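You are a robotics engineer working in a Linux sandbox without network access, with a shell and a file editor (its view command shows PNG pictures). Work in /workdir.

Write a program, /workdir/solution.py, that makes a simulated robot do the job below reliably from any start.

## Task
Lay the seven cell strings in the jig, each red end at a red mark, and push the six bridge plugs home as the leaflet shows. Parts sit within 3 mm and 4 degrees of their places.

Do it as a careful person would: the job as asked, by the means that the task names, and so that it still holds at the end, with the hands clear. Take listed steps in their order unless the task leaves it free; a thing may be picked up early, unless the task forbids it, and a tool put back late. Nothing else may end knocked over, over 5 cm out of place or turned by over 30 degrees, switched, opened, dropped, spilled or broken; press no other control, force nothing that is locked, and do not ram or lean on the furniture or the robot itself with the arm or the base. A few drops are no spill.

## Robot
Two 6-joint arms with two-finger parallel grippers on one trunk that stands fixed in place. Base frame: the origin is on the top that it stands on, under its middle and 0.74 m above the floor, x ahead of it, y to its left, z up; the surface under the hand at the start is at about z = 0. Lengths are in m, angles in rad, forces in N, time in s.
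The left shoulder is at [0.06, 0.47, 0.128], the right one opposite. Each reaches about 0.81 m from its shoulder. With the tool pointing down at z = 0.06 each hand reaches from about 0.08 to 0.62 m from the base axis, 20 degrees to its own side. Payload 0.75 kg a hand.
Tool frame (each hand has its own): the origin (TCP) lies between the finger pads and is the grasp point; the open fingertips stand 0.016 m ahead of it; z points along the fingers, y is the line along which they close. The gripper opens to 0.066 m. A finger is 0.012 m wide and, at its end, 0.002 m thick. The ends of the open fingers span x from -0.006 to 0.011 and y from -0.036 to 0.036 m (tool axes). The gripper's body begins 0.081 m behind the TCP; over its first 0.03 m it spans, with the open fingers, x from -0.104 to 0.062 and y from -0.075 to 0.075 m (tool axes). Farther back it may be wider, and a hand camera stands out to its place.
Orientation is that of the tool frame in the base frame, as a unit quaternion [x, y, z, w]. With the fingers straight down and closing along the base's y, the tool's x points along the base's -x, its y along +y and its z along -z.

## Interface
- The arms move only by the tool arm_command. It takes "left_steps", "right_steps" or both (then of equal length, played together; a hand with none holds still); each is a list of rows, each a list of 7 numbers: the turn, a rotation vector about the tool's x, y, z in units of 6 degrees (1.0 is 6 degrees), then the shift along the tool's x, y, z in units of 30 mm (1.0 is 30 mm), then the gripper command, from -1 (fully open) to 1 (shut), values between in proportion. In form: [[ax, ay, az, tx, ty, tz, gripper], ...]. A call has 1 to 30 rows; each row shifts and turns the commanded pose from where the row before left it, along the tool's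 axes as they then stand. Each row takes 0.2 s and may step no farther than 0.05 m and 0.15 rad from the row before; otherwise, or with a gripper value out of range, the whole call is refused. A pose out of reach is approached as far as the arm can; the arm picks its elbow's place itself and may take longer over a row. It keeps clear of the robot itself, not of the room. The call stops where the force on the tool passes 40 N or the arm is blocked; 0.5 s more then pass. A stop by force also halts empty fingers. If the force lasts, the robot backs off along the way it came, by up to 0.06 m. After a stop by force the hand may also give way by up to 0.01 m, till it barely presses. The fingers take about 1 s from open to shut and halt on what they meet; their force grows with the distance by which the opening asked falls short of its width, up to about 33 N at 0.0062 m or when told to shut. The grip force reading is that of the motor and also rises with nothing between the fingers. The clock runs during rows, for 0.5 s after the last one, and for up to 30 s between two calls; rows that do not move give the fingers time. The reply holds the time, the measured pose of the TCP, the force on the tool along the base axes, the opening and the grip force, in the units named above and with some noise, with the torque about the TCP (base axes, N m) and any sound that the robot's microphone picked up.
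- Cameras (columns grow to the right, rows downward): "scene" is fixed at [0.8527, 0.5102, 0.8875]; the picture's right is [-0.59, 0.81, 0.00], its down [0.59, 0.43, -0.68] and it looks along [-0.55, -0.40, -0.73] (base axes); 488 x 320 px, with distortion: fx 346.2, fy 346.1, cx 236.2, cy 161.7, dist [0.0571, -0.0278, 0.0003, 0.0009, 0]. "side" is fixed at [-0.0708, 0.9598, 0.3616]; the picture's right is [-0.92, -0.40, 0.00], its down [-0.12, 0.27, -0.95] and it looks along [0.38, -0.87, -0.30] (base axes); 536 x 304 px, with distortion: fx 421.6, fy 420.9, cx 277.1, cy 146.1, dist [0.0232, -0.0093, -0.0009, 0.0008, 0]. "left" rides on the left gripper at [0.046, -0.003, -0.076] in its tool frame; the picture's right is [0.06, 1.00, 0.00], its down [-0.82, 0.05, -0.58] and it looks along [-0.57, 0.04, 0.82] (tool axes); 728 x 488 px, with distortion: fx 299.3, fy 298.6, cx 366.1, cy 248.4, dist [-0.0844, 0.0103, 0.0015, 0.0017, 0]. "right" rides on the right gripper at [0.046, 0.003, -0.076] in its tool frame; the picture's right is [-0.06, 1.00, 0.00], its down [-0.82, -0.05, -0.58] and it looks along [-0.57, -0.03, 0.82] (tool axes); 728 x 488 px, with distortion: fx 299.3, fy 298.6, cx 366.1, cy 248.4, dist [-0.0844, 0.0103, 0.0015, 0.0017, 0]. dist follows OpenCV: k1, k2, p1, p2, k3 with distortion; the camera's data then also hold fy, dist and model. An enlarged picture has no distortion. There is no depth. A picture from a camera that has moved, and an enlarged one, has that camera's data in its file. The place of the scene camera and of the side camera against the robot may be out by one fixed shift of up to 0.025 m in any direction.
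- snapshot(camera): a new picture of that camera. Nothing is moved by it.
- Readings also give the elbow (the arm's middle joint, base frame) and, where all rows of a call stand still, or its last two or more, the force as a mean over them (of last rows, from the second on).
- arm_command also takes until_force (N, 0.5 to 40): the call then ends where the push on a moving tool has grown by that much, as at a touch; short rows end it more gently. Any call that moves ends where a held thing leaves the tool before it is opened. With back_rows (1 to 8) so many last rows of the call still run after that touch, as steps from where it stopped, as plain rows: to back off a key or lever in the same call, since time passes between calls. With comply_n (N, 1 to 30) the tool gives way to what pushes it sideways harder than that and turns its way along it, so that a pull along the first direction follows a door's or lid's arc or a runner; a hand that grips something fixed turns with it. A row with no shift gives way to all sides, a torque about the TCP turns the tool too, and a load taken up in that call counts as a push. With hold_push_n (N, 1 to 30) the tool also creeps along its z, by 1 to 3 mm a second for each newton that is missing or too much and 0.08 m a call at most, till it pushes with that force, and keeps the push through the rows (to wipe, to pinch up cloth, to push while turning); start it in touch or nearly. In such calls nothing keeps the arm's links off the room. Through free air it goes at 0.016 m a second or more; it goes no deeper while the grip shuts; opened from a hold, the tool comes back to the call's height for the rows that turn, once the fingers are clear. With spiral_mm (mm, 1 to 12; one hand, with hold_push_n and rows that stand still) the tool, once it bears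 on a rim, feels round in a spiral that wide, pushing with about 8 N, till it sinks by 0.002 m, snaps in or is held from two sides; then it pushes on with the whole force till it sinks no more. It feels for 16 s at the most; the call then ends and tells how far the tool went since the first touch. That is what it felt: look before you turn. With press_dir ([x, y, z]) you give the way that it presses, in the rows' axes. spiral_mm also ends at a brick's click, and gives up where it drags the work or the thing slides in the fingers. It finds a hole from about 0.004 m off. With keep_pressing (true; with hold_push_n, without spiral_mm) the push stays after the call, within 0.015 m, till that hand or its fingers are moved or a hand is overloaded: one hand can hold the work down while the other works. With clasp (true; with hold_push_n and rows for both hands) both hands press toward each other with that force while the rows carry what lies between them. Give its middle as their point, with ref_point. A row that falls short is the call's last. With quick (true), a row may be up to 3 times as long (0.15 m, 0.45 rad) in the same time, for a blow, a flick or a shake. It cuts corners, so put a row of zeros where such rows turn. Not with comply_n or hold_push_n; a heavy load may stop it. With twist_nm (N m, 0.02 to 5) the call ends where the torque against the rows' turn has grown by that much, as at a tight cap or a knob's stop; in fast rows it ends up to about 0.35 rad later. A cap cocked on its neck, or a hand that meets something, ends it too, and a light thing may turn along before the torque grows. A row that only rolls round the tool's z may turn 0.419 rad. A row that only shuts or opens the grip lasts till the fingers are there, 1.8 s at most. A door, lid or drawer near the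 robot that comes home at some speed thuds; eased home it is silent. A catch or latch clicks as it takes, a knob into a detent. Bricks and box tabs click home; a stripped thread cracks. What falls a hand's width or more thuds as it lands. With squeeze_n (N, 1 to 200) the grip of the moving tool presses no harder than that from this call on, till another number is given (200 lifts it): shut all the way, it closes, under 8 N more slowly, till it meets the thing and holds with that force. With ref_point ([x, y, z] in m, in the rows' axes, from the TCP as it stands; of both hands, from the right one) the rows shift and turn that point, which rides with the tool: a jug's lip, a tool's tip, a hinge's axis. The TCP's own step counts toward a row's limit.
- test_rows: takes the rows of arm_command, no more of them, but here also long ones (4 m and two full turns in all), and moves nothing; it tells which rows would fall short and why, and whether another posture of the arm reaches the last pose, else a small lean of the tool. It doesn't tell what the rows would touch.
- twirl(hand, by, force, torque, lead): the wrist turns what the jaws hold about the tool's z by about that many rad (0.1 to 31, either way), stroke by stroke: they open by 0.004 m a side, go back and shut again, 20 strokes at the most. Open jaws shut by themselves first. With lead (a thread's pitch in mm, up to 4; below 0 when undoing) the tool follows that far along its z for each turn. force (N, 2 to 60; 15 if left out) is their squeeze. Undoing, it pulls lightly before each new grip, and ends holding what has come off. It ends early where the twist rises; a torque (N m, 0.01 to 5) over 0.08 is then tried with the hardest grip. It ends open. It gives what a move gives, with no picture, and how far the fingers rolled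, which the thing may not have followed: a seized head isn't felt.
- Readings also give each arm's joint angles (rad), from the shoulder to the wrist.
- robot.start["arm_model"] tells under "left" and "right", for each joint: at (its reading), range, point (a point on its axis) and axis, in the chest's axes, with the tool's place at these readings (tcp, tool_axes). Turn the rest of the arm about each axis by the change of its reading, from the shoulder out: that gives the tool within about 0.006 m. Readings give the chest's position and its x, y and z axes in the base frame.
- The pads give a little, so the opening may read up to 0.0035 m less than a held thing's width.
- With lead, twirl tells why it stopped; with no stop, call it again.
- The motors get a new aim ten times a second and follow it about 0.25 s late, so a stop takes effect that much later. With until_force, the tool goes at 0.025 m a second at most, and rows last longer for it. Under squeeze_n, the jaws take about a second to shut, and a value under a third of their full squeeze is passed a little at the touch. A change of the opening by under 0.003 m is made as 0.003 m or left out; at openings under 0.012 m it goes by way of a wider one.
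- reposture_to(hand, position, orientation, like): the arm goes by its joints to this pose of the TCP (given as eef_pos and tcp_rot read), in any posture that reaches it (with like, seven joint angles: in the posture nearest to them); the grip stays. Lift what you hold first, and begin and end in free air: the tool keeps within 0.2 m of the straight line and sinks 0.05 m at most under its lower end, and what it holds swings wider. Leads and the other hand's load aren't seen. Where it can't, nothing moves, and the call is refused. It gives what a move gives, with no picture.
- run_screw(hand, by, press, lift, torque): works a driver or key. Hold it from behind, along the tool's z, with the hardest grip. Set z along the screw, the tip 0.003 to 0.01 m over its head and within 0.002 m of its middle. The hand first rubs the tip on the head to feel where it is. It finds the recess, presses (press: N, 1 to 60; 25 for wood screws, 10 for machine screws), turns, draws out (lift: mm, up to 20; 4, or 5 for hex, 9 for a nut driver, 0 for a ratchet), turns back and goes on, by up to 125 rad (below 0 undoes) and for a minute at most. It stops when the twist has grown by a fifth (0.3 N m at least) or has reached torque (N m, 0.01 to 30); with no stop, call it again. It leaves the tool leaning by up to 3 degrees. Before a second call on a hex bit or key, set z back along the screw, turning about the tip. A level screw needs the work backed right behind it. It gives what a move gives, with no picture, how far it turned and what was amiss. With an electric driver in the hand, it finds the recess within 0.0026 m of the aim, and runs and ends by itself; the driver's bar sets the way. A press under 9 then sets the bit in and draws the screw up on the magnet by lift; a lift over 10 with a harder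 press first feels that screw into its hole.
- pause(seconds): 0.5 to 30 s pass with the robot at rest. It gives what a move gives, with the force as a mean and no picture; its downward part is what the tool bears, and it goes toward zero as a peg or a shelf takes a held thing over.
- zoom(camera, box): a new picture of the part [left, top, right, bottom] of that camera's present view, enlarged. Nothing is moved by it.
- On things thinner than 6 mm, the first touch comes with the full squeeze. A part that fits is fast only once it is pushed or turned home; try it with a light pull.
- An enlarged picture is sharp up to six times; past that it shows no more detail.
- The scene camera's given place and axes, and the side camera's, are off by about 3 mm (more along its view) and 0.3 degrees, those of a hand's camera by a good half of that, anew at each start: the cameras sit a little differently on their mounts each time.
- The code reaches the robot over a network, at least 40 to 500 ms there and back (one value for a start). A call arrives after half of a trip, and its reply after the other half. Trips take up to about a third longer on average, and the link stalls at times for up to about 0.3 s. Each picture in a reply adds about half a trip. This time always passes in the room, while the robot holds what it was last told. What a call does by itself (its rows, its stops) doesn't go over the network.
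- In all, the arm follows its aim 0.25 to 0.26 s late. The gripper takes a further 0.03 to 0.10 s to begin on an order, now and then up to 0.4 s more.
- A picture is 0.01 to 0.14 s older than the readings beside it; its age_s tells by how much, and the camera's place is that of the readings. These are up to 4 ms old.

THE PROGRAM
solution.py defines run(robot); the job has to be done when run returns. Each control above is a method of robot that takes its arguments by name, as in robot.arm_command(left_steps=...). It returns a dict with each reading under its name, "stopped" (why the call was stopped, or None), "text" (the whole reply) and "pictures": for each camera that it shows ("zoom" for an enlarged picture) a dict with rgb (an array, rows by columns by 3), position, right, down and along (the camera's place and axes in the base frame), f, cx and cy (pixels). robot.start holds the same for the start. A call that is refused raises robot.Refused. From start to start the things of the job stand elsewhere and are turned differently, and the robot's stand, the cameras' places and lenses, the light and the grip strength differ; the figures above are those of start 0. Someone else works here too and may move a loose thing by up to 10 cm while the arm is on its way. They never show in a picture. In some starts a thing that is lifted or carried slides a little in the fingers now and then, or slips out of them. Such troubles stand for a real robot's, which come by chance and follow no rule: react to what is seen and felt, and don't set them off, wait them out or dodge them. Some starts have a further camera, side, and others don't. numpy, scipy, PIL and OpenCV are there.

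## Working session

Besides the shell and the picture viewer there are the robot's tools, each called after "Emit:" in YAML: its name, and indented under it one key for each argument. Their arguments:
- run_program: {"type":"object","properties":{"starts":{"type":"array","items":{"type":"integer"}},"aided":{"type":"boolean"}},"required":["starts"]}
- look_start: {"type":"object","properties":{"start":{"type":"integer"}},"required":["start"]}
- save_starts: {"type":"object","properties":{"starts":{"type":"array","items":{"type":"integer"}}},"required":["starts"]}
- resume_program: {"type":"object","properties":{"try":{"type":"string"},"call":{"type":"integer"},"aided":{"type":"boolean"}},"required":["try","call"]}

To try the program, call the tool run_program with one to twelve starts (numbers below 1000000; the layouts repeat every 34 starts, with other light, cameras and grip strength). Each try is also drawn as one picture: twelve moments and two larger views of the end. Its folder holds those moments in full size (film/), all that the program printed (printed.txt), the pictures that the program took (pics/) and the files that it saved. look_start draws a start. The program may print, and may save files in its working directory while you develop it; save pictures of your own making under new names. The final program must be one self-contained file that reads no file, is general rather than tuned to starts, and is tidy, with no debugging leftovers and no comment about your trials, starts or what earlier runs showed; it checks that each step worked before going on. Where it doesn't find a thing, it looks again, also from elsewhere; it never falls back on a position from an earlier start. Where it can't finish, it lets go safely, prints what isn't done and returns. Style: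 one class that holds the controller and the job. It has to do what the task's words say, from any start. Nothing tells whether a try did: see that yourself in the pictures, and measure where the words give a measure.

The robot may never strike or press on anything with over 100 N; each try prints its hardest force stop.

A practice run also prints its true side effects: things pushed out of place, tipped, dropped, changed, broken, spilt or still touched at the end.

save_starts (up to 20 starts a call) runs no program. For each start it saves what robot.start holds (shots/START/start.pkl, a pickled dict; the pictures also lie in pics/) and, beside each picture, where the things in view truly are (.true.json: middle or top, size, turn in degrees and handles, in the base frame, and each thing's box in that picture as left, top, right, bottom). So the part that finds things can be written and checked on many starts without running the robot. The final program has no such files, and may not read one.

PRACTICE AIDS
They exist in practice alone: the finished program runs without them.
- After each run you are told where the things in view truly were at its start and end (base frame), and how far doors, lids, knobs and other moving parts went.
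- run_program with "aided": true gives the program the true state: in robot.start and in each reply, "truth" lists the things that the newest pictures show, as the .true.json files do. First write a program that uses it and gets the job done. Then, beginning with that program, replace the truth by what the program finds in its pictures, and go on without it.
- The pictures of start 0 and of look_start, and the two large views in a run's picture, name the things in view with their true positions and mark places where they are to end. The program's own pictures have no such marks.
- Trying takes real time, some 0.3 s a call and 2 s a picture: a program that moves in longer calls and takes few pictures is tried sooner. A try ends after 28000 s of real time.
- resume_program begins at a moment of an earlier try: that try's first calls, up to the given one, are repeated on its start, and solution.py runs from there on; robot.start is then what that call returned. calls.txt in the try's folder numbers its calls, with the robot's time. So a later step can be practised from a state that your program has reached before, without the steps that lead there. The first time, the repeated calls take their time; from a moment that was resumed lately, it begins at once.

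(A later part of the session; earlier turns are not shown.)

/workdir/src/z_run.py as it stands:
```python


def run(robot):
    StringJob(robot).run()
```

```bash
cd /workdir && ls && cat build.sh && wc -l src/*.py && cat src/a_geom.py
```

```text
ba.pkl
base.py
build.sh
dev
ed.py
jigfit.pkl
job.py
kin.py
m1.py
m2.py
m3.py
m4.py
m5.py
m6.py
mont.py
off.py
pics
runs
shots
solution.py
src
start0
sub.py
t_a.py
t_cmp.py
t_k.py
t_k2.py
t_model.py
t_pin.py
t_pitch.py
t_plan.py
t_play.py
t_play2.py
t_plug.py
t_str.py
t_tau.py
t_wall.py
tr.sh
truth.py
v
#!/bin/bash
# usage: build.sh [dev tail]   -> solution.py
cd /workdir
cat src/[a-y]_*.py > job.py
if [ -n "$1" ]; then cat job.py dev/common.py dev/$1.py > solution.py; else cat job.py src/z_run.py > solution.py; fi
python3 -c "import ast;ast.parse(open('solution.py').read())"
  502 src/a_geom.py
  340 src/b_ctrl.py
  209 src/c_find.py
  214 src/d_plan.py
  249 src/e_work.py
   94 src/f_job.py
    4 src/z_run.py
 1612 total
"""Lays seven cell strings in the jig and pushes the six bridge plugs home.

Everything is found with the hand cameras, by fitting edge models of the parts to the pictures. Views of the jig
also calibrate the arms. Grasps and paths are chosen against a box model of what has been seen.
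"""
from itertools import product
from types import SimpleNamespace

import cv2
import numpy as np
from scipy import ndimage
from scipy.optimize import least_squares
from scipy.spatial import ConvexHull
from scipy.spatial.transform import Rotation

MM = 0.001
DEG = np.pi / 180
X, Y, Z = np.eye(3)
NIL = np.zeros(3)
SIGNS = (1, -1)
inv = np.linalg.inv
norm = np.linalg.norm

# The arm: links, the six joints among the seven readings, the ranges that plans may use, and N m per rad.
UPPER_ARM = np.array([0.0595, 0, 0.3])
FOREARM = 0.3
HAND = 0.2
JOINTS = [0, 1, 3, 4, 5, 6]
JOINT_LOW = np.array([-2.6, -1.5, 0.5, -2.4, 0.35, -2.95])
JOINT_HIGH = np.array([2.6, 1.15, 2.95, 2.4, 2.1, 2.95])
STIFFNESS = np.array([45, 250, 225, 10, 37, 10])
OPEN = 0.066
TIP = np.array([0.0035, 0, 0.016])

# The jig. Its frame lies in the middle of the rails' top, x along the lanes.
RAIL_HEIGHT = 0.023
RAIL_X = 0.104
LANE_PITCH = 0.045
LANE_DEPTH = 0.005
PIN_Y = 0.0095
CUBE_X = 0.075

# The parts: how many there are, how wide they are where the fingers take them, and the plug's depths.
COUNT = {'string': 7, 'plug': 6}
WIDTH = {'string': 0.018, 'plug': 0.03}
PIN_LENGTH = 0.015
PLUG_HEIGHT = 0.024
LOOSE = 0.009
HOLDER_HEIGHT = 0.022
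HOVER = 0.035


# ---------------------------------------------------------------- geometry

def unit(v):
    return v / np.maximum(norm(v, axis=-1, keepdims=True), 1e-12)


def pose(shift=NIL, turn=NIL):
    """Pose matrices from shifts and rotation vectors."""
    shift, turn = np.broadcast_arrays(np.asarray(shift, float), np.asarray(turn, float))
    out = np.zeros(shift.shape[:-1] + (4, 4))
    out[..., :3, :3] = Rotation.from_rotvec(turn.reshape(-1, 3).copy()).as_matrix().reshape(shift.shape + (3,))
    out[..., :3, 3] = shift
    out[..., 3, 3] = 1
    return out


def spin(axis, angle):
    return pose(NIL, np.multiply.outer(angle, axis))


def twist(frame):
    """Shift and rotation vector of poses, as six numbers each."""
    turn = Rotation.from_matrix(frame[..., :3, :3].reshape(-1, 3, 3)).as_rotvec()
    return np.concatenate([frame[..., :3, 3], turn.reshape(frame.shape[:-2] + (3,))], -1)


def untwist(six):
    return pose(six[..., :3], six[..., 3:])


def apply(frame, points):
    return np.asarray(points) @ np.swapaxes(frame[..., :3, :3], -1, -2) + (
        frame[:3, 3] if frame.ndim == 2 else frame[..., None, :3, 3])


def spread(frame, sigma):
    """Covariance of a pose that is uncertain by sigma (shifts, turns) along the axes of the given frame."""
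    carry = np.kron(np.eye(2), frame[:3, :3])
    carry[:3, 3:] = np.cross(frame[:3, 3], frame[:3, :3].T).T
    return carry @ np.diag(np.square(sigma)) @ carry.T


def raised(frame, height):
    return pose(height * Z) @ frame


def heading(frame):
    return np.arctan2(frame[1, 0], frame[0, 0])


def downward(position, yaw=0.0, lean=0.0):
    """Tool pose with the fingers down and the camera looking along yaw; lean swings the fingers that way."""
    return pose(position, yaw * Z) @ spin(Y, np.pi - lean)


def links(shoulder, q):
    """Elbow positions and tool poses for joint angles q."""
    upper = spin(Z, q[..., 0]) @ spin(Y, q[..., 1])
    fore = upper @ spin(Y, q[..., 2])
    tool = fore @ spin(Z, q[..., 3]) @ spin(Y, q[..., 4]) @ spin(Z, q[..., 5])
    elbow = shoulder + upper[..., :3, :3] @ UPPER_ARM
    tool[..., :3, 3] = elbow + FOREARM * fore[..., :3, 2] + HAND * tool[..., :3, 2]
    return elbow, tool


def joints_for(shoulder, tool, least_bend=0.2):
    """Joint angles for tool poses. A wrist that is out of reach is drawn in level."""
    wrist = tool[..., :3, 3] - HAND * tool[..., :3, 2] - shoulder
    upper, offset = norm(UPPER_ARM), np.arctan2(UPPER_ARM[0], UPPER_ARM[2])
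    longest = upper ** 2 + FOREARM ** 2 + 2 * upper * FOREARM * np.cos(least_bend - offset)
    height = wrist[..., 2]
    radius = np.minimum(np.hypot(wrist[..., 0], wrist[..., 1]), np.sqrt(np.maximum(longest - height ** 2, 0)))
    bend = np.arccos(np.clip((radius ** 2 + height ** 2 - upper ** 2 - FOREARM ** 2) / (2 * upper * FOREARM), -1, 1))
    waist = np.arctan2(wrist[..., 1], wrist[..., 0])
    lift = np.arctan2(radius, height) - np.arctan2(FOREARM * np.sin(bend), upper + FOREARM * np.cos(bend)) - offset
    m = spin(Y, -(lift + bend + offset)) @ spin(Z, -waist) @ tool
    return np.stack([waist, lift, bend + offset, np.arctan2(m[..., 1, 2], m[..., 0, 2]),
                     np.arccos(m[..., 2, 2].clip(-1, 1)), np.arctan2(m[..., 2, 1], -m[..., 2, 0])], -1)


def grid(xs, ys, zs, radius=0.0):
    """Balls (x, y, z, radius) on a grid that is given in millimetres."""
    return np.array([[x, y, z, radius] for x, y, z in product(xs, ys, zs)]) * MM


def finger_points(width, margin=0.0):
    """Outline of each of the two wedge-shaped fingers in the tool frame."""
    depth = np.array([0, 3, 7, 12, 18, 26, 36, 50, 66, 90]) * MM
    back, front = -0.0013 - 0.33 * depth - margin, 0.0083 + 0.3 * depth + margin
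    inner = np.full_like(depth, width / 2 - margin)
    outer = width / 2 + 0.0022 + np.minimum(0.41 * depth, 0.012 + 0.14 * depth) + margin
    z = TIP[2] - depth + margin
    one = np.concatenate([np.c_[x, y, z] for x in (back, (back + front) / 2, front) for y in (inner, outer)])
    return [one * [1, side, 1] for side in SIGNS]


def box_faces(half):
    return np.c_[np.r_[np.eye(3), -np.eye(3)], -np.r_[half, half]]


# ---------------------------------------------------------------- edge models
# A row is one sample of an edge: point, tangent, outward direction, normals of the faces before and behind it,
# weights of the picture's channels (red, green, blue, yellowness) that rise outward, and the rounding radius.

ANY = np.zeros(4)
DARK = np.array([0, 0.5, 0.5, 0])
BLUE = np.array([1, 0, 0, 0])
GOLD = np.array([0, 0, 1, 0])
YELLOW = np.array([0, 0, 0, -1])


def line(a, b, count, out, colour, front=NIL, back=NIL, radius=0.0, inset=0.15):
    a, b = np.array(a, float), np.array(b, float)
    steps = np.linspace(inset, 1 - inset, count) if count > 1 else [0.5] * count
    return [np.r_[a + k * (b - a), unit(b - a), out, front, back, colour, radius] for k in steps]


def patch(centre, a, b, colour, counts):
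    """Border of an upward rectangle with half sides a and b."""
    return [row for u, v, count in ((a, b, counts[0]), (b, a, counts[1])) for s in SIGNS
            for row in line(centre + s * u - v, centre + s * u + v, count, unit(s * u), colour, Z, -Z, inset=0.2)]


def ring(centre, radius, colour, count=10):
    rays = spin(Z, np.arange(count) * 2 * np.pi / count)[:, :3, 0]
    return [np.r_[centre + radius * u, np.cross(Z, u), u, Z, -Z, colour, 0] for u in rays]


def outline(centre, half, radius, colour, counts, bottom=True):
    """Silhouette of a box with rounded edges; counts are the samples on an edge along each axis."""
    rows, axes, core = [], np.eye(3), np.array(half) - radius
    for i, s, t in product(range(3), SIGNS, SIGNS):
        n1, n2 = s * axes[i - 1], t * axes[i - 2]
        middle = centre + (n1 + n2) * core
        if bottom or (n1 + n2)[2] >= 0:
            for front, back in ((n1, n2), (n2, n1)):
                rows += line(middle - axes[i] * core, middle + axes[i] * core, counts[i], n1 + n2, colour, front,
                             back, radius, 0.12)
    return rows


def lane_y(lane):
    return (lane - 3) * LANE_PITCH


def red_side(lane):
    return 1 if lane % 2 else -1


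def socket_centres():
    """Middles of the socket pairs, those of the far rail first."""
    return [np.array([side * RAIL_X, lane_y(2 * k + 1 + side / 2), 0]) for side in SIGNS for k in range(3)]


def jig_edges():
    rows = []
    for side, lane in product(SIGNS, range(7)):
        rows += patch(np.array([side * RAIL_X, lane_y(lane), 0]), 0.009 * X, 0.006 * Y, DARK, (3, 4))
    for centre, side in product(socket_centres(), SIGNS):
        rows += ring(centre + side * PIN_Y * Y, 0.0045, GOLD)
    return np.array(rows)


def string_edges():
    """Frame: middle of the board's underside, x toward the red end."""
    rows = outline(0.0015 * Z, (0.085, 0.02, 0.0015), 0.001, -BLUE, (10, 7, 0))
    for cell in range(4):
        rows += patch(np.array([(cell - 1.5) * 0.0327, 0, 0.003]), 0.0155 * X, 0.0184 * Y, BLUE, (5, 4))
    for end in SIGNS:
        top = np.array([end * CUBE_X, 0, 0.021])
        rows += outline(top - 0.009 * Z, (0.0081, 0.009, 0.009), 0.002, ANY, (3, 3, 3), bottom=False)
        for (u, v), s in product([(Y, X), (X, Y)][:2 if end > 0 else 1], SIGNS):
            u, v = s * 0.0051 * u, 0.00127 * v
            rows += line(top + u - v, top + u + v, 1, unit(u), -DARK, Z, -Z)
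            for t in SIGNS:
                rows += line(top + 0.4 * u + t * v, top + u + t * v, 2, unit(t * v), -DARK, Z, -Z, inset=0.25)
    return np.array(rows)


def plug_edges():
    """Frame: middle of the body's underside, y from pin to pin, the pins along -z."""
    rows = outline(0.0119 * Z, (0.00583, 0.01476, 0.0118), 0.0018, YELLOW, (4, 11, 9))
    rows += patch(0.0239 * Z, 0.00097 * X, 0.00946 * Y, BLUE, (6, 1))
    for side in SIGNS:
        root, end, tip = (np.array([0, side * PIN_Y, -depth]) for depth in (0.001, 0.0125, 0.0141))
        rows += line(root, end, 5, NIL, ANY, radius=0.00195) + line(end, root, 5, NIL, ANY, radius=0.00195)
        for u in (X, Y):
            rows += line(tip - u * MM, tip + u * MM, 1, -Z, ANY, radius=0.0007)
    return np.array(rows)


def finger_edges(width):
    rows = []
    for side in SIGNS:
        m = np.array([1, side, 1])
        front, back = np.array([0.0083, width / 2, TIP[2]]), np.array([-0.0013, width / 2, TIP[2]])
        outer = front + 0.0022 * Y
        rows += line(front * m, back * m, 5, [0, -side, 0.3], DARK, inset=0.2)
        rows += line(back * m, (back + [-0.011, 0.003, -0.03]) * m, 10, [-0.3, -side, 0], DARK, inset=0.1)
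        rows += line(outer * m, (outer + [0.0062, 0.0124, -0.03]) * m, 10, [1, 0, 0.3], DARK, inset=0.1)
    return np.array(rows)


def leaflet_edges():
    """Frame: middle of the sheet's foot, z up the sheet."""
    corners = np.array([[0, -0.21, 0], [0, 0.21, 0], [0, 0.21, 0.297], [0, -0.21, 0.297]])
    return np.array([row for a, b, out in zip(corners, np.roll(corners, -1, 0), (-Z, Y, Z, -Y))
                     for row in line(a, b, 24, out, -BLUE, inset=0.03)])


EDGES = {'jig': jig_edges(), 'string': string_edges(), 'plug': plug_edges(), 'leaflet': leaflet_edges(),
         'holder': np.array(outline(0.012 * Z, (0.09, 0.04, 0.01), 0.0005, -BLUE, (20, 10, 3)))}

# The boxes that each kind of thing is made of: centre and half size, in millimetres.
BOXES = {kind: np.array(boxes) * MM for kind, boxes in {
    'jig': [[0, 0, -14, 118, 166, 10], [0, 0, -21.5, 137, 166, 1.5],
            [102, 0, -11.5, 16, 166, 11.5], [-102, 0, -11.5, 16, 166, 11.5]],
    'string': [[0, 0, 1.5, 85, 20, 1.5], [75, 0, 12, 8, 9, 9], [-75, 0, 12, 8, 9, 9]],
    'plug': [[0, 0, 12, 6, 15, 12], [0, 9.5, -7.5, 2, 2, 7.5], [0, -9.5, -7.5, 2, 2, 7.5]],
    'holder': [[0, 0, 11, 90, 40, 11]],
    'leaflet': [[30, 0, 148, 30, 210, 149], [90, 0, 128, 30, 210, 98], [148, 0, 105, 28, 210, 45]],
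}.items()}
LEAFLET_LEAN = 0.467

# The ways in which a plug can rest (lying, upright, on its side, on its top), with the height of its body's middle.
PLUG_RESTS = [(spin(Y, np.pi / 2), 0.006), (pose(), 0.034), (spin(X, np.pi / 2), 0.015), (spin(X, np.pi), 0.012)]
TWINS = {'string': pose()[None], 'plug': spin(Z, np.array([0, np.pi]))}
MARKS = np.array([[red_side(lane) * RAIL_X, lane_y(lane), 0] for lane in range(7)])

# The cells of the map of the table.
CELL = 0.005
CELLS = np.stack(np.meshgrid(np.arange(0, 0.9, CELL), np.arange(-0.8, 0.8, CELL), [0.0], indexing='ij'), -1)[:, :, 0]


def corners(kind, frame, margin=0.0):
    signs = np.array(list(product(SIGNS, repeat=3)))
    return np.concatenate([apply(frame, box[:3] + (box[3:] + margin) * signs) for box in BOXES[kind]])


def string_grasps():
    """Tool poses in the string's frame, each with a cost: at either cube, best with the camera along the string."""
    return [(downward([end * CUBE_X, 0, 0.007], np.pi * ((end > 0) != outward), lean * DEG) @ pose(-TIP),
             abs(lean) / 60 + 0.8 * outward)
            for end, outward, lean in product(SIGNS, (False, True), (0, 12, -12, 25, -25))]


def plug_grasps():
    """Tool poses in the plug's frame, each with a cost: across its width, best where the camera sees its tilt well."""
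    costs = {0: 0.15, 20: 0, 35: 0.15, 45: 0.7, 50: 1.6, -20: 0.8, -35: 0.3, -42: 0.2, -50: 0.2}
    costs.update({lean: 0.4 for lean in (70, 90, 110, 125, 140, -60, -90, -115)})
    out = []
    for lean, cost in costs.items():
        beyond = np.sign(lean) * min(0.0047 - 0.0048 * abs(np.cos(lean * DEG)), 0.003 * abs(np.sin(lean * DEG)))
        out += [(downward([beyond, 0, height], 0, lean * DEG) @ pose(-TIP), cost + 0.2 * (height > 0.012))
                for height in ((0.011, 0.015) if abs(lean) < 60 else (0.012,))]
    return out


GRASPS = {'string': string_grasps(), 'plug': plug_grasps()}

# Balls on the gripper's body (bar, camera, housing, wrist) and on the things that it carries.
HAND_BALLS = np.concatenate([
    grid((-22, 0, 22), range(-66, 67, 22), (-92, -110), 15),
    grid((36, 54), (-13, 13), (-80, -98), 12),
    grid(range(-94, -30, 20), (-13, 13), (-103, -122), 14),
    grid((0,), (0,), (-135, -165, -200), 45)])
CARRIED_BALLS = {
    'string': np.r_[grid(range(-84, 85, 12), (-19, 0, 19), (1,), 1), grid((-75, 75), (0,), (12,), 11)],
    'plug': np.r_[grid((-4, 4), (-13, 0, 13), (2, 12, 22), 2), grid((0,), (-9.5, 9.5), (-7, -13), 2)]}


def box_distance(points, frame, half):
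    beyond = abs((points - frame[:3, 3]) @ frame[:3, :3]) - half
    return norm(np.maximum(beyond, 0), axis=-1) + np.minimum(beyond.max(-1), 0)


def ball_clearance(centres, radii, boxes, most=0.03):
    """For each set of balls, the least gap to the boxes (frame, half size), as far as it is under most."""
    middle = centres.mean(1)
    extent = (norm(centres - middle[:, None], axis=2) + radii).max(1)
    gap = np.full(len(centres), most)
    for frame, half in boxes:
        near = np.flatnonzero(box_distance(middle, frame, half) - extent < gap)
        if len(near):
            gap[near] = np.minimum(gap[near], (box_distance(centres[near], frame, half) - radii).min(1))
    return gap


# ---------------------------------------------------------------- pictures

def camera_pose(picture):
    u, _, v = np.linalg.svd(np.stack([picture['right'], picture['down'], picture['along']], 1))
    out = pose(picture['position'])
    out[:3, :3] = u @ v
    return out


def project(view, points):
    """Pixels of points that are given in the camera's frame."""
    depth = np.maximum(points[..., 2], 1e-4)
    x, y = (points[..., 0] / depth).clip(-2, 2), (points[..., 1] / depth).clip(-2, 2)
    k1, k2, p1, p2, k3 = view.dist
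    r = x * x + y * y
    gain = 1 + r * (k1 + r * (k2 + r * k3))
    return np.stack([x * gain + 2 * p1 * x * y + p2 * (r + 2 * x * x),
                     y * gain + p1 * (r + 2 * y * y) + 2 * p2 * x * y], -1) * view.focal + view.centre


def cast(view, pixels, height):
    """Where the rays through pixels meet a level plane."""
    flat = ((np.asarray(pixels, float) - view.centre) / view.focal).reshape(-1, 1, 2)
    flat = cv2.undistortPointsIter(flat, np.eye(3), view.dist, None, None, (3, 30, 1e-9)).reshape(-1, 2)
    rays = np.c_[flat, np.ones(len(flat))] @ view.pose[:3, :3].T
    return view.pose[:3, 3] + rays * (height - view.pose[2, 3]) / np.minimum(rays[:, 2:], -1e-3)


def in_frame(view, points, border=5):
    pixels, size = project(view, points), np.array(view.image.shape[1::-1])
    return ((points[..., 2] > 0.02) & (norm(points[..., :2], axis=-1) < 1.7 * points[..., 2])
            & (pixels > border).all(-1) & (pixels < size - border).all(-1))


def hidden(points, solids):
    """Which points lie behind convex solids (frame, faces), all in the camera's frame."""
    out = np.zeros(len(points), bool)
    ends = points - 0.0015 * unit(points)
    for frame, faces in solids:
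        normals = faces[:, :3] @ frame[:3, :3].T
        slope = ends @ normals.T + 1e-15
        hit = (normals @ frame[:3, 3] - faces[:, 3]) / slope
        out |= np.where(slope < 0, hit, 0).max(1).clip(0) < np.where(slope > 0, hit, 1).min(1).clip(None, 1)
    return out


def sample(image, pixels):
    flat = pixels.reshape(len(pixels), -1, 2).astype(np.float32)
    return cv2.remap(image, flat, None, cv2.INTER_LINEAR).reshape(pixels.shape[:-1] + (-1,))


def contour(frame, edges):
    """Points of the edges as a camera at the origin sees them, and their outward normals."""
    points = apply(frame, edges[:, :3])
    out = unit(np.cross(edges[:, 3:6] @ frame[:3, :3].T, points))
    out *= np.where((out * (edges[:, 6:9] @ frame[:3, :3].T)).sum(1) < -1e-9, -1, 1)[:, None]
    return points + out * edges[:, 19:], out


def visible(view, frame, model, solids):
    """The edge samples of a model that neither the solids nor the model's own boxes hide."""
    edges, solids = model.edges, solids + [(frame @ pose(box[:3]), box_faces(box[3:])) for box in model.boxes]
    eye = inv(frame)[:3, 3] - edges[:, :3]
    edges = edges[((edges[:, 9:12] * eye).sum(1) >= 0) & ((edges[:, 12:15] * eye).sum(1) <= 0)
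                  & (abs((edges[:, 3:6] * unit(eye)).sum(1)) < 0.97)]
    edges = edges[in_frame(view, contour(frame, edges)[0])]
    return edges[~hidden(contour(frame, edges)[0], solids)]


def edge_pixels(view, frame, edges):
    points, out = contour(frame, edges)
    pixels = project(view, points)
    along = unit(project(view, points + 1e-4 * edges[:, 3:6] @ frame[:3, :3].T) - pixels)
    across = np.c_[along[:, 1], -along[:, 0]]
    across *= np.sign((across * (project(view, points + 1e-4 * out) - pixels)).sum(1))[:, None]
    return points, pixels, across


def edge_strength(gradient, colour):
    """The rise of the weighted channels; with no weights, any change, of hue more than of brightness."""
    change = 1.3 * gradient[..., :3] - 0.9 * gradient[..., :3].mean(-1, keepdims=True)
    return np.where(colour.any(-1), (gradient * colour).sum(-1), norm(change, axis=-1))


def find_edges(view, pixels, across, colour, reach):
    """Distance to the strongest matching edge across each sample, and whether there is one."""
    steps = np.arange(-reach - 2, reach + 2.1, 0.5)
    beside = np.array([-1.5, 0, 1.5])[:, None] * np.c_[-across[:, 1], across[:, 0]][:, None, None]
    profile = sample(view.image, (pixels[:, None] + steps[:, None] * across[:, None])[:, :, None] + beside).mean(2)
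    strength = edge_strength(2 * ndimage.gaussian_filter1d(profile, 2.0, axis=1, order=1), colour[:, None])
    best = strength[:, 4:-4].argmax(1) + 4
    a, b, c = (strength[np.arange(len(best)), best + k] for k in (-1, 0, 1))
    offset = steps[best] + 0.25 * np.clip((a - c) / np.minimum(a - 2 * b + c, -1e-6), -2, 2)
    return offset, (b > 2.5) & (b >= a) & (b >= c)


def best_shift(view, frame, edges, reach):
    """The shift of the whole model in the picture, up to reach pixels, that meets most edges, and its score."""
    step = max(2, int(np.ceil(reach / 12)))
    if step not in view.smoothed:
        view.smoothed[step] = cv2.GaussianBlur(view.image, (0, 0), 0.7 * step)
    smooth = view.smoothed[step]
    _, pixels, across = edge_pixels(view, frame, edges)
    shifts = step * np.mgrid[-12:13, -12:13].reshape(2, -1).T
    shifts = shifts[norm(shifts, axis=1) <= reach]
    at, half = pixels[:, None] + shifts, 0.5 * step * across[:, None]
    strength = edge_strength(sample(smooth, at + half) - sample(smooth, at - half), edges[:, None, 15:19])
    score = np.tanh(strength / 12).sum(0) / (len(edges) + 10)
    return shifts[score.argmax()], score.max()


def fit_edges(view, frame, model, solids, covariance, search=0.0):
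    """Refines a model's pose in the camera's frame; search is how far off (m) it may be across the picture.

    Gives the pose, the share and the number of the visible samples that match, and what the picture alone
    tells about the pose as an information matrix.
    """
    result = SimpleNamespace(frame=frame, share=0.0, count=0, seen=0, information=np.zeros((6, 6)))
    prior, precision, scale = frame, inv(covariance), (view.focal[0] / 300) ** 0.7
    for k, reach in enumerate(scale * np.array([5, 4, 3, 2, 1.5, 1.5])):
        if k in (0, 1, 4):
            seen = visible(view, frame, model, solids)
            if len(seen) < 12:
                return result
        points, pixels, across = edge_pixels(view, frame, seen)
        shift = np.zeros(2)
        if search and k == 0:
            shift = best_shift(view, frame, seen, search * view.focal[0] / points[:, 2].mean())[0]
        offset, found = find_edges(view, pixels + shift, across, seen[:, 15:19], reach)
        offset += across @ shift
        slope = ((project(view, points[:, None] + 1e-5 * frame[:3, :3].T) - pixels[:, None]) * across[:, None]).sum(2)
        jacobian = np.c_[slope, np.cross(seen[:, :3], slope)] / 1e-5
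        strayed, miss = twist(inv(prior) @ frame), offset - across @ shift
        for _ in range(4):
            weight = found / (1 + (3 * miss / reach) ** 2) / (0.7 * scale) ** 2
            information = jacobian.T @ (jacobian * weight[:, None])
            step = np.linalg.solve(information + precision, jacobian.T @ (weight * offset) - precision @ strayed)
            miss = offset - jacobian @ step
        frame = frame @ untwist(step)
    good = found & (abs(miss) < 0.8 * scale)
    return SimpleNamespace(frame=frame, share=good.mean(), count=good.sum(), seen=len(seen), information=information)


def colours(pixels):
    """Which pixels are red, yellow, teal (the table) and white, and how blue each is."""
    r, g, b, yellowness = np.moveaxis(pixels, -1, 0)
    total = r + g + b + 30
    return SimpleNamespace(
        red=((r - np.maximum(g, b)) / total > 0.1) & (g < 1.35 * b + 8), yellow=yellowness > 55,
        teal=((g - r) / total > 0.055) & ((b - g) / total < 0.04), blue=(b - g) / total,
        white=(abs(g - r) / total < 0.04) & (abs(b - g) / total < 0.06) & (total > 280))


def patch_middles(mask):
    """The innermost pixels of the patches of a mask and their distances from the border, the widest first."""
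    depth = ndimage.gaussian_filter(ndimage.distance_transform_edt(
        ndimage.binary_fill_holes(ndimage.binary_closing(mask))), 1.5)
    rows, columns = np.nonzero((depth == ndimage.maximum_filter(depth, 9)) & (depth > 1.2))
    order = np.argsort(-depth[rows, columns])
    return np.c_[columns, rows][order].astype(float), depth[rows, columns][order]
```

```bash
cd /workdir && cat src/b_ctrl.py
```

```text
class StringJob:
    """Controller of the two arms, and the job."""

    def __init__(self, robot):
        self.robot = robot
        self.reply = robot.start
        self.left, self.right = self.arms = [self.new_arm(name) for name in ('left', 'right')]
        self.things = []
        self.jig = None
        self.sightings = []
        self.failures = []
        self.snaps = 0
        self.set_goals()
        self.teal, self.white = np.zeros((2,) + CELLS.shape[:2], bool)
        self.wall = self.right.shoulder[1] - 0.1
        self.read(robot.start)
        for arm in self.arms:
            arm.aim = arm.q.copy()

    # ------------------------------------------------------------ moving

    def new_arm(self, name):
        """An arm's state. Joint angles are signed so that both arms have the same kinematics.

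        q is what the motors read and aim what they were told; offset turns q into the true angles, and bias is
        the sag that has been learnt at the present place.
        """
        start = self.robot.start
        side = 1 if name == 'left' else -1
        tool = pose(start[name + '_eef_pos'], Rotation.from_quat(start[name + '_tcp_rot']).as_rotvec())
        mount = inv(tool) @ camera_pose(start['pictures'][name])
        return SimpleNamespace(
            name=name, side=side, shoulder=np.array([0.06, side * 0.47, 0.128]),
            sign=np.array([-side, 1, 1, -side, 1, -side]), offset=np.zeros(6), read_mount=mount, mount=mount,
            bias=np.zeros(6), opening=OPEN, held=None, grip=None, lens=self.new_view(start['pictures'][name]))

    def other(self, arm):
        return self.left if arm is self.right else self.right

    def read(self, reply):
        self.reply = reply
        self.snaps += 'snap' in reply['text']
        for arm in self.arms:
            arm.q = np.array(reply[arm.name + '_joint angles'])[JOINTS] * arm.sign
            arm.width = reply[arm.name + '_grip_width']
            arm.force = np.array(reply[arm.name + '_force'])
            if arm.held and arm.width < 0.004:
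                arm.held.pose, arm.held.lost = self.where(arm.held), True
                arm.held = None

    @staticmethod
    def tool(arm):
        """The true pose of the tool."""
        return links(arm.shoulder, arm.q + arm.offset)[1]

    def play_rows(self, arm, steps, **options):
        """Sends steps (shift and turn in the tool's axes) with the arm's present opening."""
        rows = np.c_[steps[:, 3:] / (6 * DEG), steps[:, :3] / 0.03, np.full(len(steps), 1 - 2 * arm.opening / OPEN)]
        self.read(self.robot.arm_command(**{arm.name + '_steps': rows.tolist()}, **options))
        return self.reply

    def send(self, arm, aims):
        """Plays joint aims, with rows put in where they lie far apart. Tells whether the arm came to their end."""
        aims = np.vstack([arm.aim, aims])
        parts = np.ceil(self.lengths(arm, aims) / 0.039).astype(int)
        aims = np.vstack([np.linspace(a, b, count + 1)[1:] for a, b, count in zip(aims, aims[1:], parts)])
        for first in range(0, len(aims), 30):
            frames = links(arm.shoulder, np.vstack([arm.aim, aims[first:first + 30]]))[1]
            stopped = self.play_rows(arm, twist(inv(frames[:-1]) @ frames[1:]))['stopped']
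            arm.aim = aims[first:first + 30][-1].copy()
            sag, friction = self.play(arm, arm.q)
            if stopped or (abs(arm.aim - arm.q - sag) - friction).max() > 0.04:
                self.resync(arm)
                return False
        return True

    def wipe(self, arm, force, shift):
        """Bears straight down with a light force and keeps it up along a level shift."""
        axes = links(arm.shoulder, arm.aim)[1][:3, :3]
        count = int(np.ceil(norm(shift) / 0.005))
        steps = np.array([np.zeros(6)] * 7 + [np.r_[shift @ axes / count, NIL]] * count)
        self.play_rows(arm, steps, hold_push_n=force, press_dir=(-Z @ axes).tolist())
        self.resync(arm)

    def press(self, arm, point, forces, floor=0.0):
        """Pushes straight down with a point of the tool, force by force, till it is at a floor or something snaps.

        Each joint's aim leads by the torque that the force asks of it, so that no side load comes of the push.
        Tells whether there was a snap.
        """
        start, lead, snaps = self.tool(arm), arm.aim - arm.q, self.snaps
        for force in forces:
            height = apply(self.tool(arm), point)[2]
            if height < floor:
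                break
            q = joints_for(arm.shoulder, raised(start, height - apply(start, point)[2]))
            heights = links(arm.shoulder, q + 1e-6 * np.eye(7, 6, -1))[1][:, 2] @ np.r_[point, 1]
            torque, q = force * (heights[0] - heights[1:]) / 1e-6, q - arm.offset
            sag, friction = self.play(arm, q)
            share = np.tanh(abs(torque) / 0.5)
            aim = q + torque / STIFFNESS + (1 - share) * lead + share * (sag + np.sign(torque) * friction)
            frames = links(arm.shoulder, np.linspace(arm.aim, aim, 4)[[0, 1, 2, 3, 3]])[1]
            arm.aim = aim
            if self.play_rows(arm, twist(inv(frames[:-1]) @ frames[1:]))['stopped'] or self.snaps > snaps:
                break
        self.resync(arm)
        return self.snaps > snaps

    @staticmethod
    def lengths(arm, path):
        """The length of each step of a joint path in metres, with turns counted in."""
        frames = links(arm.shoulder, path)[1]
        steps = twist(inv(frames[:-1]) @ frames[1:])
        return np.max([norm(steps[:, :3], axis=1), 0.28 * norm(steps[:, 3:], axis=1),
                       0.2 * abs(np.diff(path, axis=0)).max(1)], 0) + 1e-9

    def timed(self, arm, path, pace):
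        """Spaces a joint path into rows of about pace metres that start and end gently."""
        length = np.r_[0, np.cumsum(self.lengths(arm, path))]
        count = int(length[-1] / pace) + 3
        speed = np.minimum(np.minimum(np.arange(count), np.arange(count)[::-1]) + 0.5, 2)
        at = np.cumsum(speed) / speed.sum() * length[-1]
        return np.stack([np.interp(at, length, path[:, j]) for j in range(6)], 1)

    def resync(self, arm):
        """Gives the arm an absolute aim where it stands; rows only ever shift the aim."""
        aim = arm.q + self.play(arm, arm.q)[0]
        frame = links(arm.shoulder, aim)[1]
        try:
            self.read(self.robot.reposture_to(
                hand=arm.name, position=frame[:3, 3].tolist(), like=np.insert(aim * arm.sign, 2, 0).tolist(),
                orientation=Rotation.from_matrix(frame[:3, :3]).as_quat().tolist()))
            arm.aim = aim
        except self.robot.Refused:
            arm.aim = arm.q.copy()

    @staticmethod
    def play(arm, q):
        """By how much the aim has to lead each joint against its sag, and by how much more against its friction."""
        radius = norm(UPPER_ARM) * np.sin(q[..., 1:2] + 0.2) + FOREARM * np.sin(q[..., 1:2] + q[..., 2:3])
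        shoulder = np.eye(6)[1] * radius
        return (arm.bias + np.array([0, 0, -10, 0, 1, 0]) * 0.001 - 0.039 * shoulder,
                np.array([5.3, 1, 7, 2.5, 2.5, 5.5]) * 0.001 + 0.027 * shoulder)

    def travel(self, arm, legs, pace=0.03):
        """Runs along legs of true joint angles."""
        arm.bias *= 0.5
        path = np.vstack([self.timed(arm, leg - arm.offset, pace) for leg in legs])
        sag, friction = self.play(arm, path)
        return self.send(arm, path + sag + friction * np.tanh(np.diff(path, axis=0, prepend=arm.q[None]) / 0.003))

    def straight(self, arm, start, goal, count=12):
        """True joint angles along the straight line between two tool poses."""
        frames = start @ untwist(np.outer(np.linspace(0, 1, count), twist(inv(start) @ goal)))
        return np.unwrap(joints_for(arm.shoulder, frames), axis=0)

    def glide(self, arm, goal, pace=0.008, least=0.002):
        """A slow, straight move in which each joint's aim leads by that joint's play.

        Joints that would turn by less than least are left alone. What the others fall short by is learnt.
        """
        path = self.timed(arm, self.straight(arm, self.tool(arm), goal) - arm.offset, pace)
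        way = path[-1] - arm.q
        moving = abs(way) > least
        sag, friction = self.play(arm, path[-1])
        aims = np.where(moving, path + sag + np.sign(way) * friction, arm.aim)
        if not self.send(arm, np.vstack([aims, aims[-1]])):
            return False
        arm.short = moving * (path[-1] - arm.q)
        return True

    def shift(self, arm, way, pace=0.008):
        return self.glide(arm, pose(way) @ self.tool(arm), pace)

    def settle(self, arm, goal, tolerance=0.0008, tries=5, points=TIP):
        """Brings the tool to a pose in free air, if it can till the given points of it are within the tolerance."""
        def miss():
            way = apply(goal, points) - apply(self.tool(arm), points)
            return norm(way.reshape(-1, 3) * [1, 1, 0.5], axis=1).max()

        for _ in range(tries):
            if miss() < tolerance:
                break
            if not self.glide(arm, goal, least=np.array([1, 1.2, 1.5, 3, 3, 3]) * 0.001):
                return False
            arm.bias = (arm.bias + 0.55 * arm.short).clip(-0.02, 0.02)
        if miss() > 0.004:
            arm.bias *= 0
            self.resync(arm)
        return miss() < 0.004

    def set_opening(self, arm, opening):
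        arm.opening = opening
        return self.send(arm, np.tile(arm.aim, (3, 1)))

    # ------------------------------------------------------------ seeing

    @staticmethod
    def new_view(picture):
        rgb = picture['rgb'].astype(np.float32)
        r, g, b = cv2.split(rgb)
        yellowness = 300 * (np.minimum(r, 1.2 * g) - b) / (r + g + b + 30)
        return SimpleNamespace(image=np.dstack([rgb, yellowness]), dist=np.array(picture.get('dist', np.zeros(5))),
                               focal=np.array([picture['f'], picture.get('fy', picture['f'])]),
                               centre=np.array([picture['cx'], picture['cy']]), smoothed={})

    def look(self, arm, around=None):
        """A picture from the hand's camera; enlarged to take in the points around, if they are given."""
        if around is None:
            picture = self.robot.snapshot(camera=arm.name)['pictures'][arm.name]
        else:
            size = np.array(arm.lens.image.shape[1::-1])
            pixels = project(arm.lens, apply(inv(self.tool(arm) @ arm.mount), around))
            half = size / 2 * np.clip((np.ptp(pixels, axis=0) / size).max(), 1 / 6, 0.95)
            middle = np.clip((pixels.min(0) + pixels.max(0)) / 2, half, size - half)
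            box = np.r_[middle - half, middle + half].astype(int).tolist()
            picture = self.robot.zoom(camera=arm.name, box=box)['pictures']['zoom']
        view = self.new_view(picture)
        view.arm = arm
        view.q = joints_for(arm.shoulder, camera_pose(picture) @ inv(arm.read_mount))
        view.pose = links(arm.shoulder, view.q + arm.offset)[1] @ arm.mount
        view.fingers = [(inv(arm.mount), ConvexHull(p).equations) for p in finger_points(arm.width, 0.001)]
        return view

    def solids(self, view, subject=None):
        """What can hide an edge of the subject in a view, apart from itself, in the camera's frame."""
        found = list(view.fingers)
        for thing in self.things:
            if thing is not subject and not thing.lost:
                frame = inv(view.pose) @ self.where(thing)
                found += [(frame @ pose(box[:3]), box_faces(box[3:] + 0.0005)) for box in BOXES[thing.kind]]
        return found

    def model(self, thing, guess):
        """A thing's edges and the boxes by which it hides them; what an upright plug stands in hides its pins."""
        boxes = list(BOXES[thing.kind] - np.repeat([0, 0.0008], 3))
        if thing.kind == 'plug' and guess[2, 2] > 0.9 and not any(arm.held is thing for arm in self.arms):
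            boxes.append(np.array([0, 0, -0.0102, 0.02, 0.03, 0.01]))
        return SimpleNamespace(edges=EDGES[thing.kind], boxes=boxes)

    def where(self, thing):
        for arm in self.arms:
            if arm.held is thing:
                return self.tool(arm) @ arm.grip
        return thing.pose

    def fit(self, view, thing, guess, sigma, search=0.0, doubt=1.0):
        """Fits a thing from a guess that is uncertain by sigma along the base's axes; doubt scales the camera's."""
        frame = inv(view.pose) @ guess
        upright = inv(guess) @ pose(guess[:3, 3])
        covariance = spread(upright, sigma) + spread(inv(frame), doubt * np.repeat([0.002, 0.005], 3))
        result = fit_edges(view, frame, self.model(thing, guess), self.solids(view, thing), covariance, search)
        result.pose = view.pose @ result.frame
        return result

    # ------------------------------------------------------------ calibrating

    def find_fingertips(self, arm):
        """Corrects the camera's place on the hand by where it sees the open fingers."""
        view = self.look(arm)
        covariance = np.diag(np.repeat([0.003, 0.0005], 3) ** 2)
        fingers = SimpleNamespace(edges=finger_edges(arm.width), boxes=[])
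        result = fit_edges(view, inv(arm.mount), fingers, [], covariance, 0.006)
        if result.share > 0.6:
            arm.mount = inv(result.frame)
        return result.share > 0.6

    def find_jig(self, view):
        """Looks for the pattern of the red marks among the red patches of a view."""
        pixels = patch_middles(colours(view.image).red)[0][:30]
        if len(pixels) < 4:
            return None
        spots = cast(view, pixels, RAIL_HEIGHT)
        jig, best = SimpleNamespace(kind='jig'), None
        for a, b, lane in product(spots, spots, range(5)):
            way = b - a
            if abs(way[1] - 2 * LANE_PITCH) > 0.02 or abs(way[0]) > 0.04:
                continue
            guess = pose(a, np.arctan2(-way[0], way[1]) * Z) @ pose(-MARKS[lane])
            gaps = norm(apply(guess, MARKS)[:, None] - spots, axis=2)
            near = gaps.min(1) < 0.04
            if near.sum() < 4:
                continue
            frame, matched = inv(view.pose) @ guess, pixels[gaps.argmin(1)[near]]
            nudge = least_squares(lambda x: np.r_[
                (project(view, apply(untwist(x) @ frame, MARKS[near])) - matched).ravel(), x[:3] / 0.02, x[3:] / 0.06],
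                np.zeros(6), loss='soft_l1', x_scale=0.01).x
            result = self.fit(view, jig, view.pose @ untwist(nudge) @ frame, np.repeat([0.01, 0.05], 3))
            if result.share > 0.5 and result.count > (best.count if best else 90):
                best = result
        return best

    def calibrate(self, view, result):
        """Adds a sighting of the jig, and solves all sightings for the joints' offsets and the jig's place."""
        def jig_pose(x):
            return pose([x[12], x[13], RAIL_HEIGHT + x[15]], x[14] * Z)

        def misses(x):
            out = [x[:12] / 0.04, x[15:] / 0.002]
            for arm, offset in zip(self.arms, x[:12].reshape(2, 6)):
                own = [s for s in self.sightings if s.arm is arm]
                if own:
                    cameras = links(arm.shoulder, np.array([s.q for s in own]) + offset)[1] @ arm.mount
                    seen = cameras @ np.array([s.frame for s in own])
                    out += [s.weight @ miss for s, miss in zip(own, twist(inv(jig_pose(x)) @ seen))]
            return np.concatenate(out)

        covariance = inv(result.information + 100 * np.eye(6)) + spread(inv(result.frame), np.repeat([0.0006, 0.0015], 3))
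        self.sightings.append(SimpleNamespace(arm=view.arm, q=view.q, frame=result.frame,
                                              weight=np.linalg.cholesky(inv(covariance)).T))
        start = np.r_[self.left.offset, self.right.offset, self.jig.pose[:2, 3], heading(self.jig.pose), 0]
        x = least_squares(misses, start, loss='soft_l1', f_scale=2, x_scale=0.01, max_nfev=15).x
        self.left.offset, self.right.offset = x[:6], x[6:12]
        self.jig.pose = jig_pose(x)

    def learn_arm(self, arm):
        """Views the jig from several sides to calibrate an arm. Gives the views, or None if that failed."""
        self.park(self.other(arm))
        for x, y, z in ((0.19, 0.05, 0.2), (0.25, 0.1, 0.25), (0.16, 0.12, 0.17), (0.28, 0.0, 0.2)):
            self.go(arm, downward([x, arm.side * y, z]))
            self.find_fingertips(arm)
            views = [self.look(arm)]
            result = self.find_jig(views[0])
            if result:
                break
        else:
            return None
        self.jig = self.jig or self.add('jig', result.pose)
        self.calibrate(views[0], result)
        for x, y, z, yaw, lean in ((-0.13, 0.12, 0.09, 0, 0), (-0.1, 0.2, 0.13, -45, 25), (0, 0.24, 0.12, -90, 0),
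                                   (0.02, 0.08, 0.15, -160, 0), (-0.12, 0.04, 0.12, 20, -15)):
            self.go(arm, downward(apply(self.jig.pose, [x, arm.side * y, z]), arm.side * yaw * DEG, lean * DEG))
            views.append(self.look(arm))
            result = self.fit(views[-1], self.jig, self.jig.pose, np.full(6, 1e-4), 0.015, 4)
            if result.share > 0.5:
                self.calibrate(views[-1], result)
        for view in views:
            view.pose = links(arm.shoulder, view.q + arm.offset)[1] @ arm.mount
        return views if sum(s.arm is arm for s in self.sightings) > 2 else None
```

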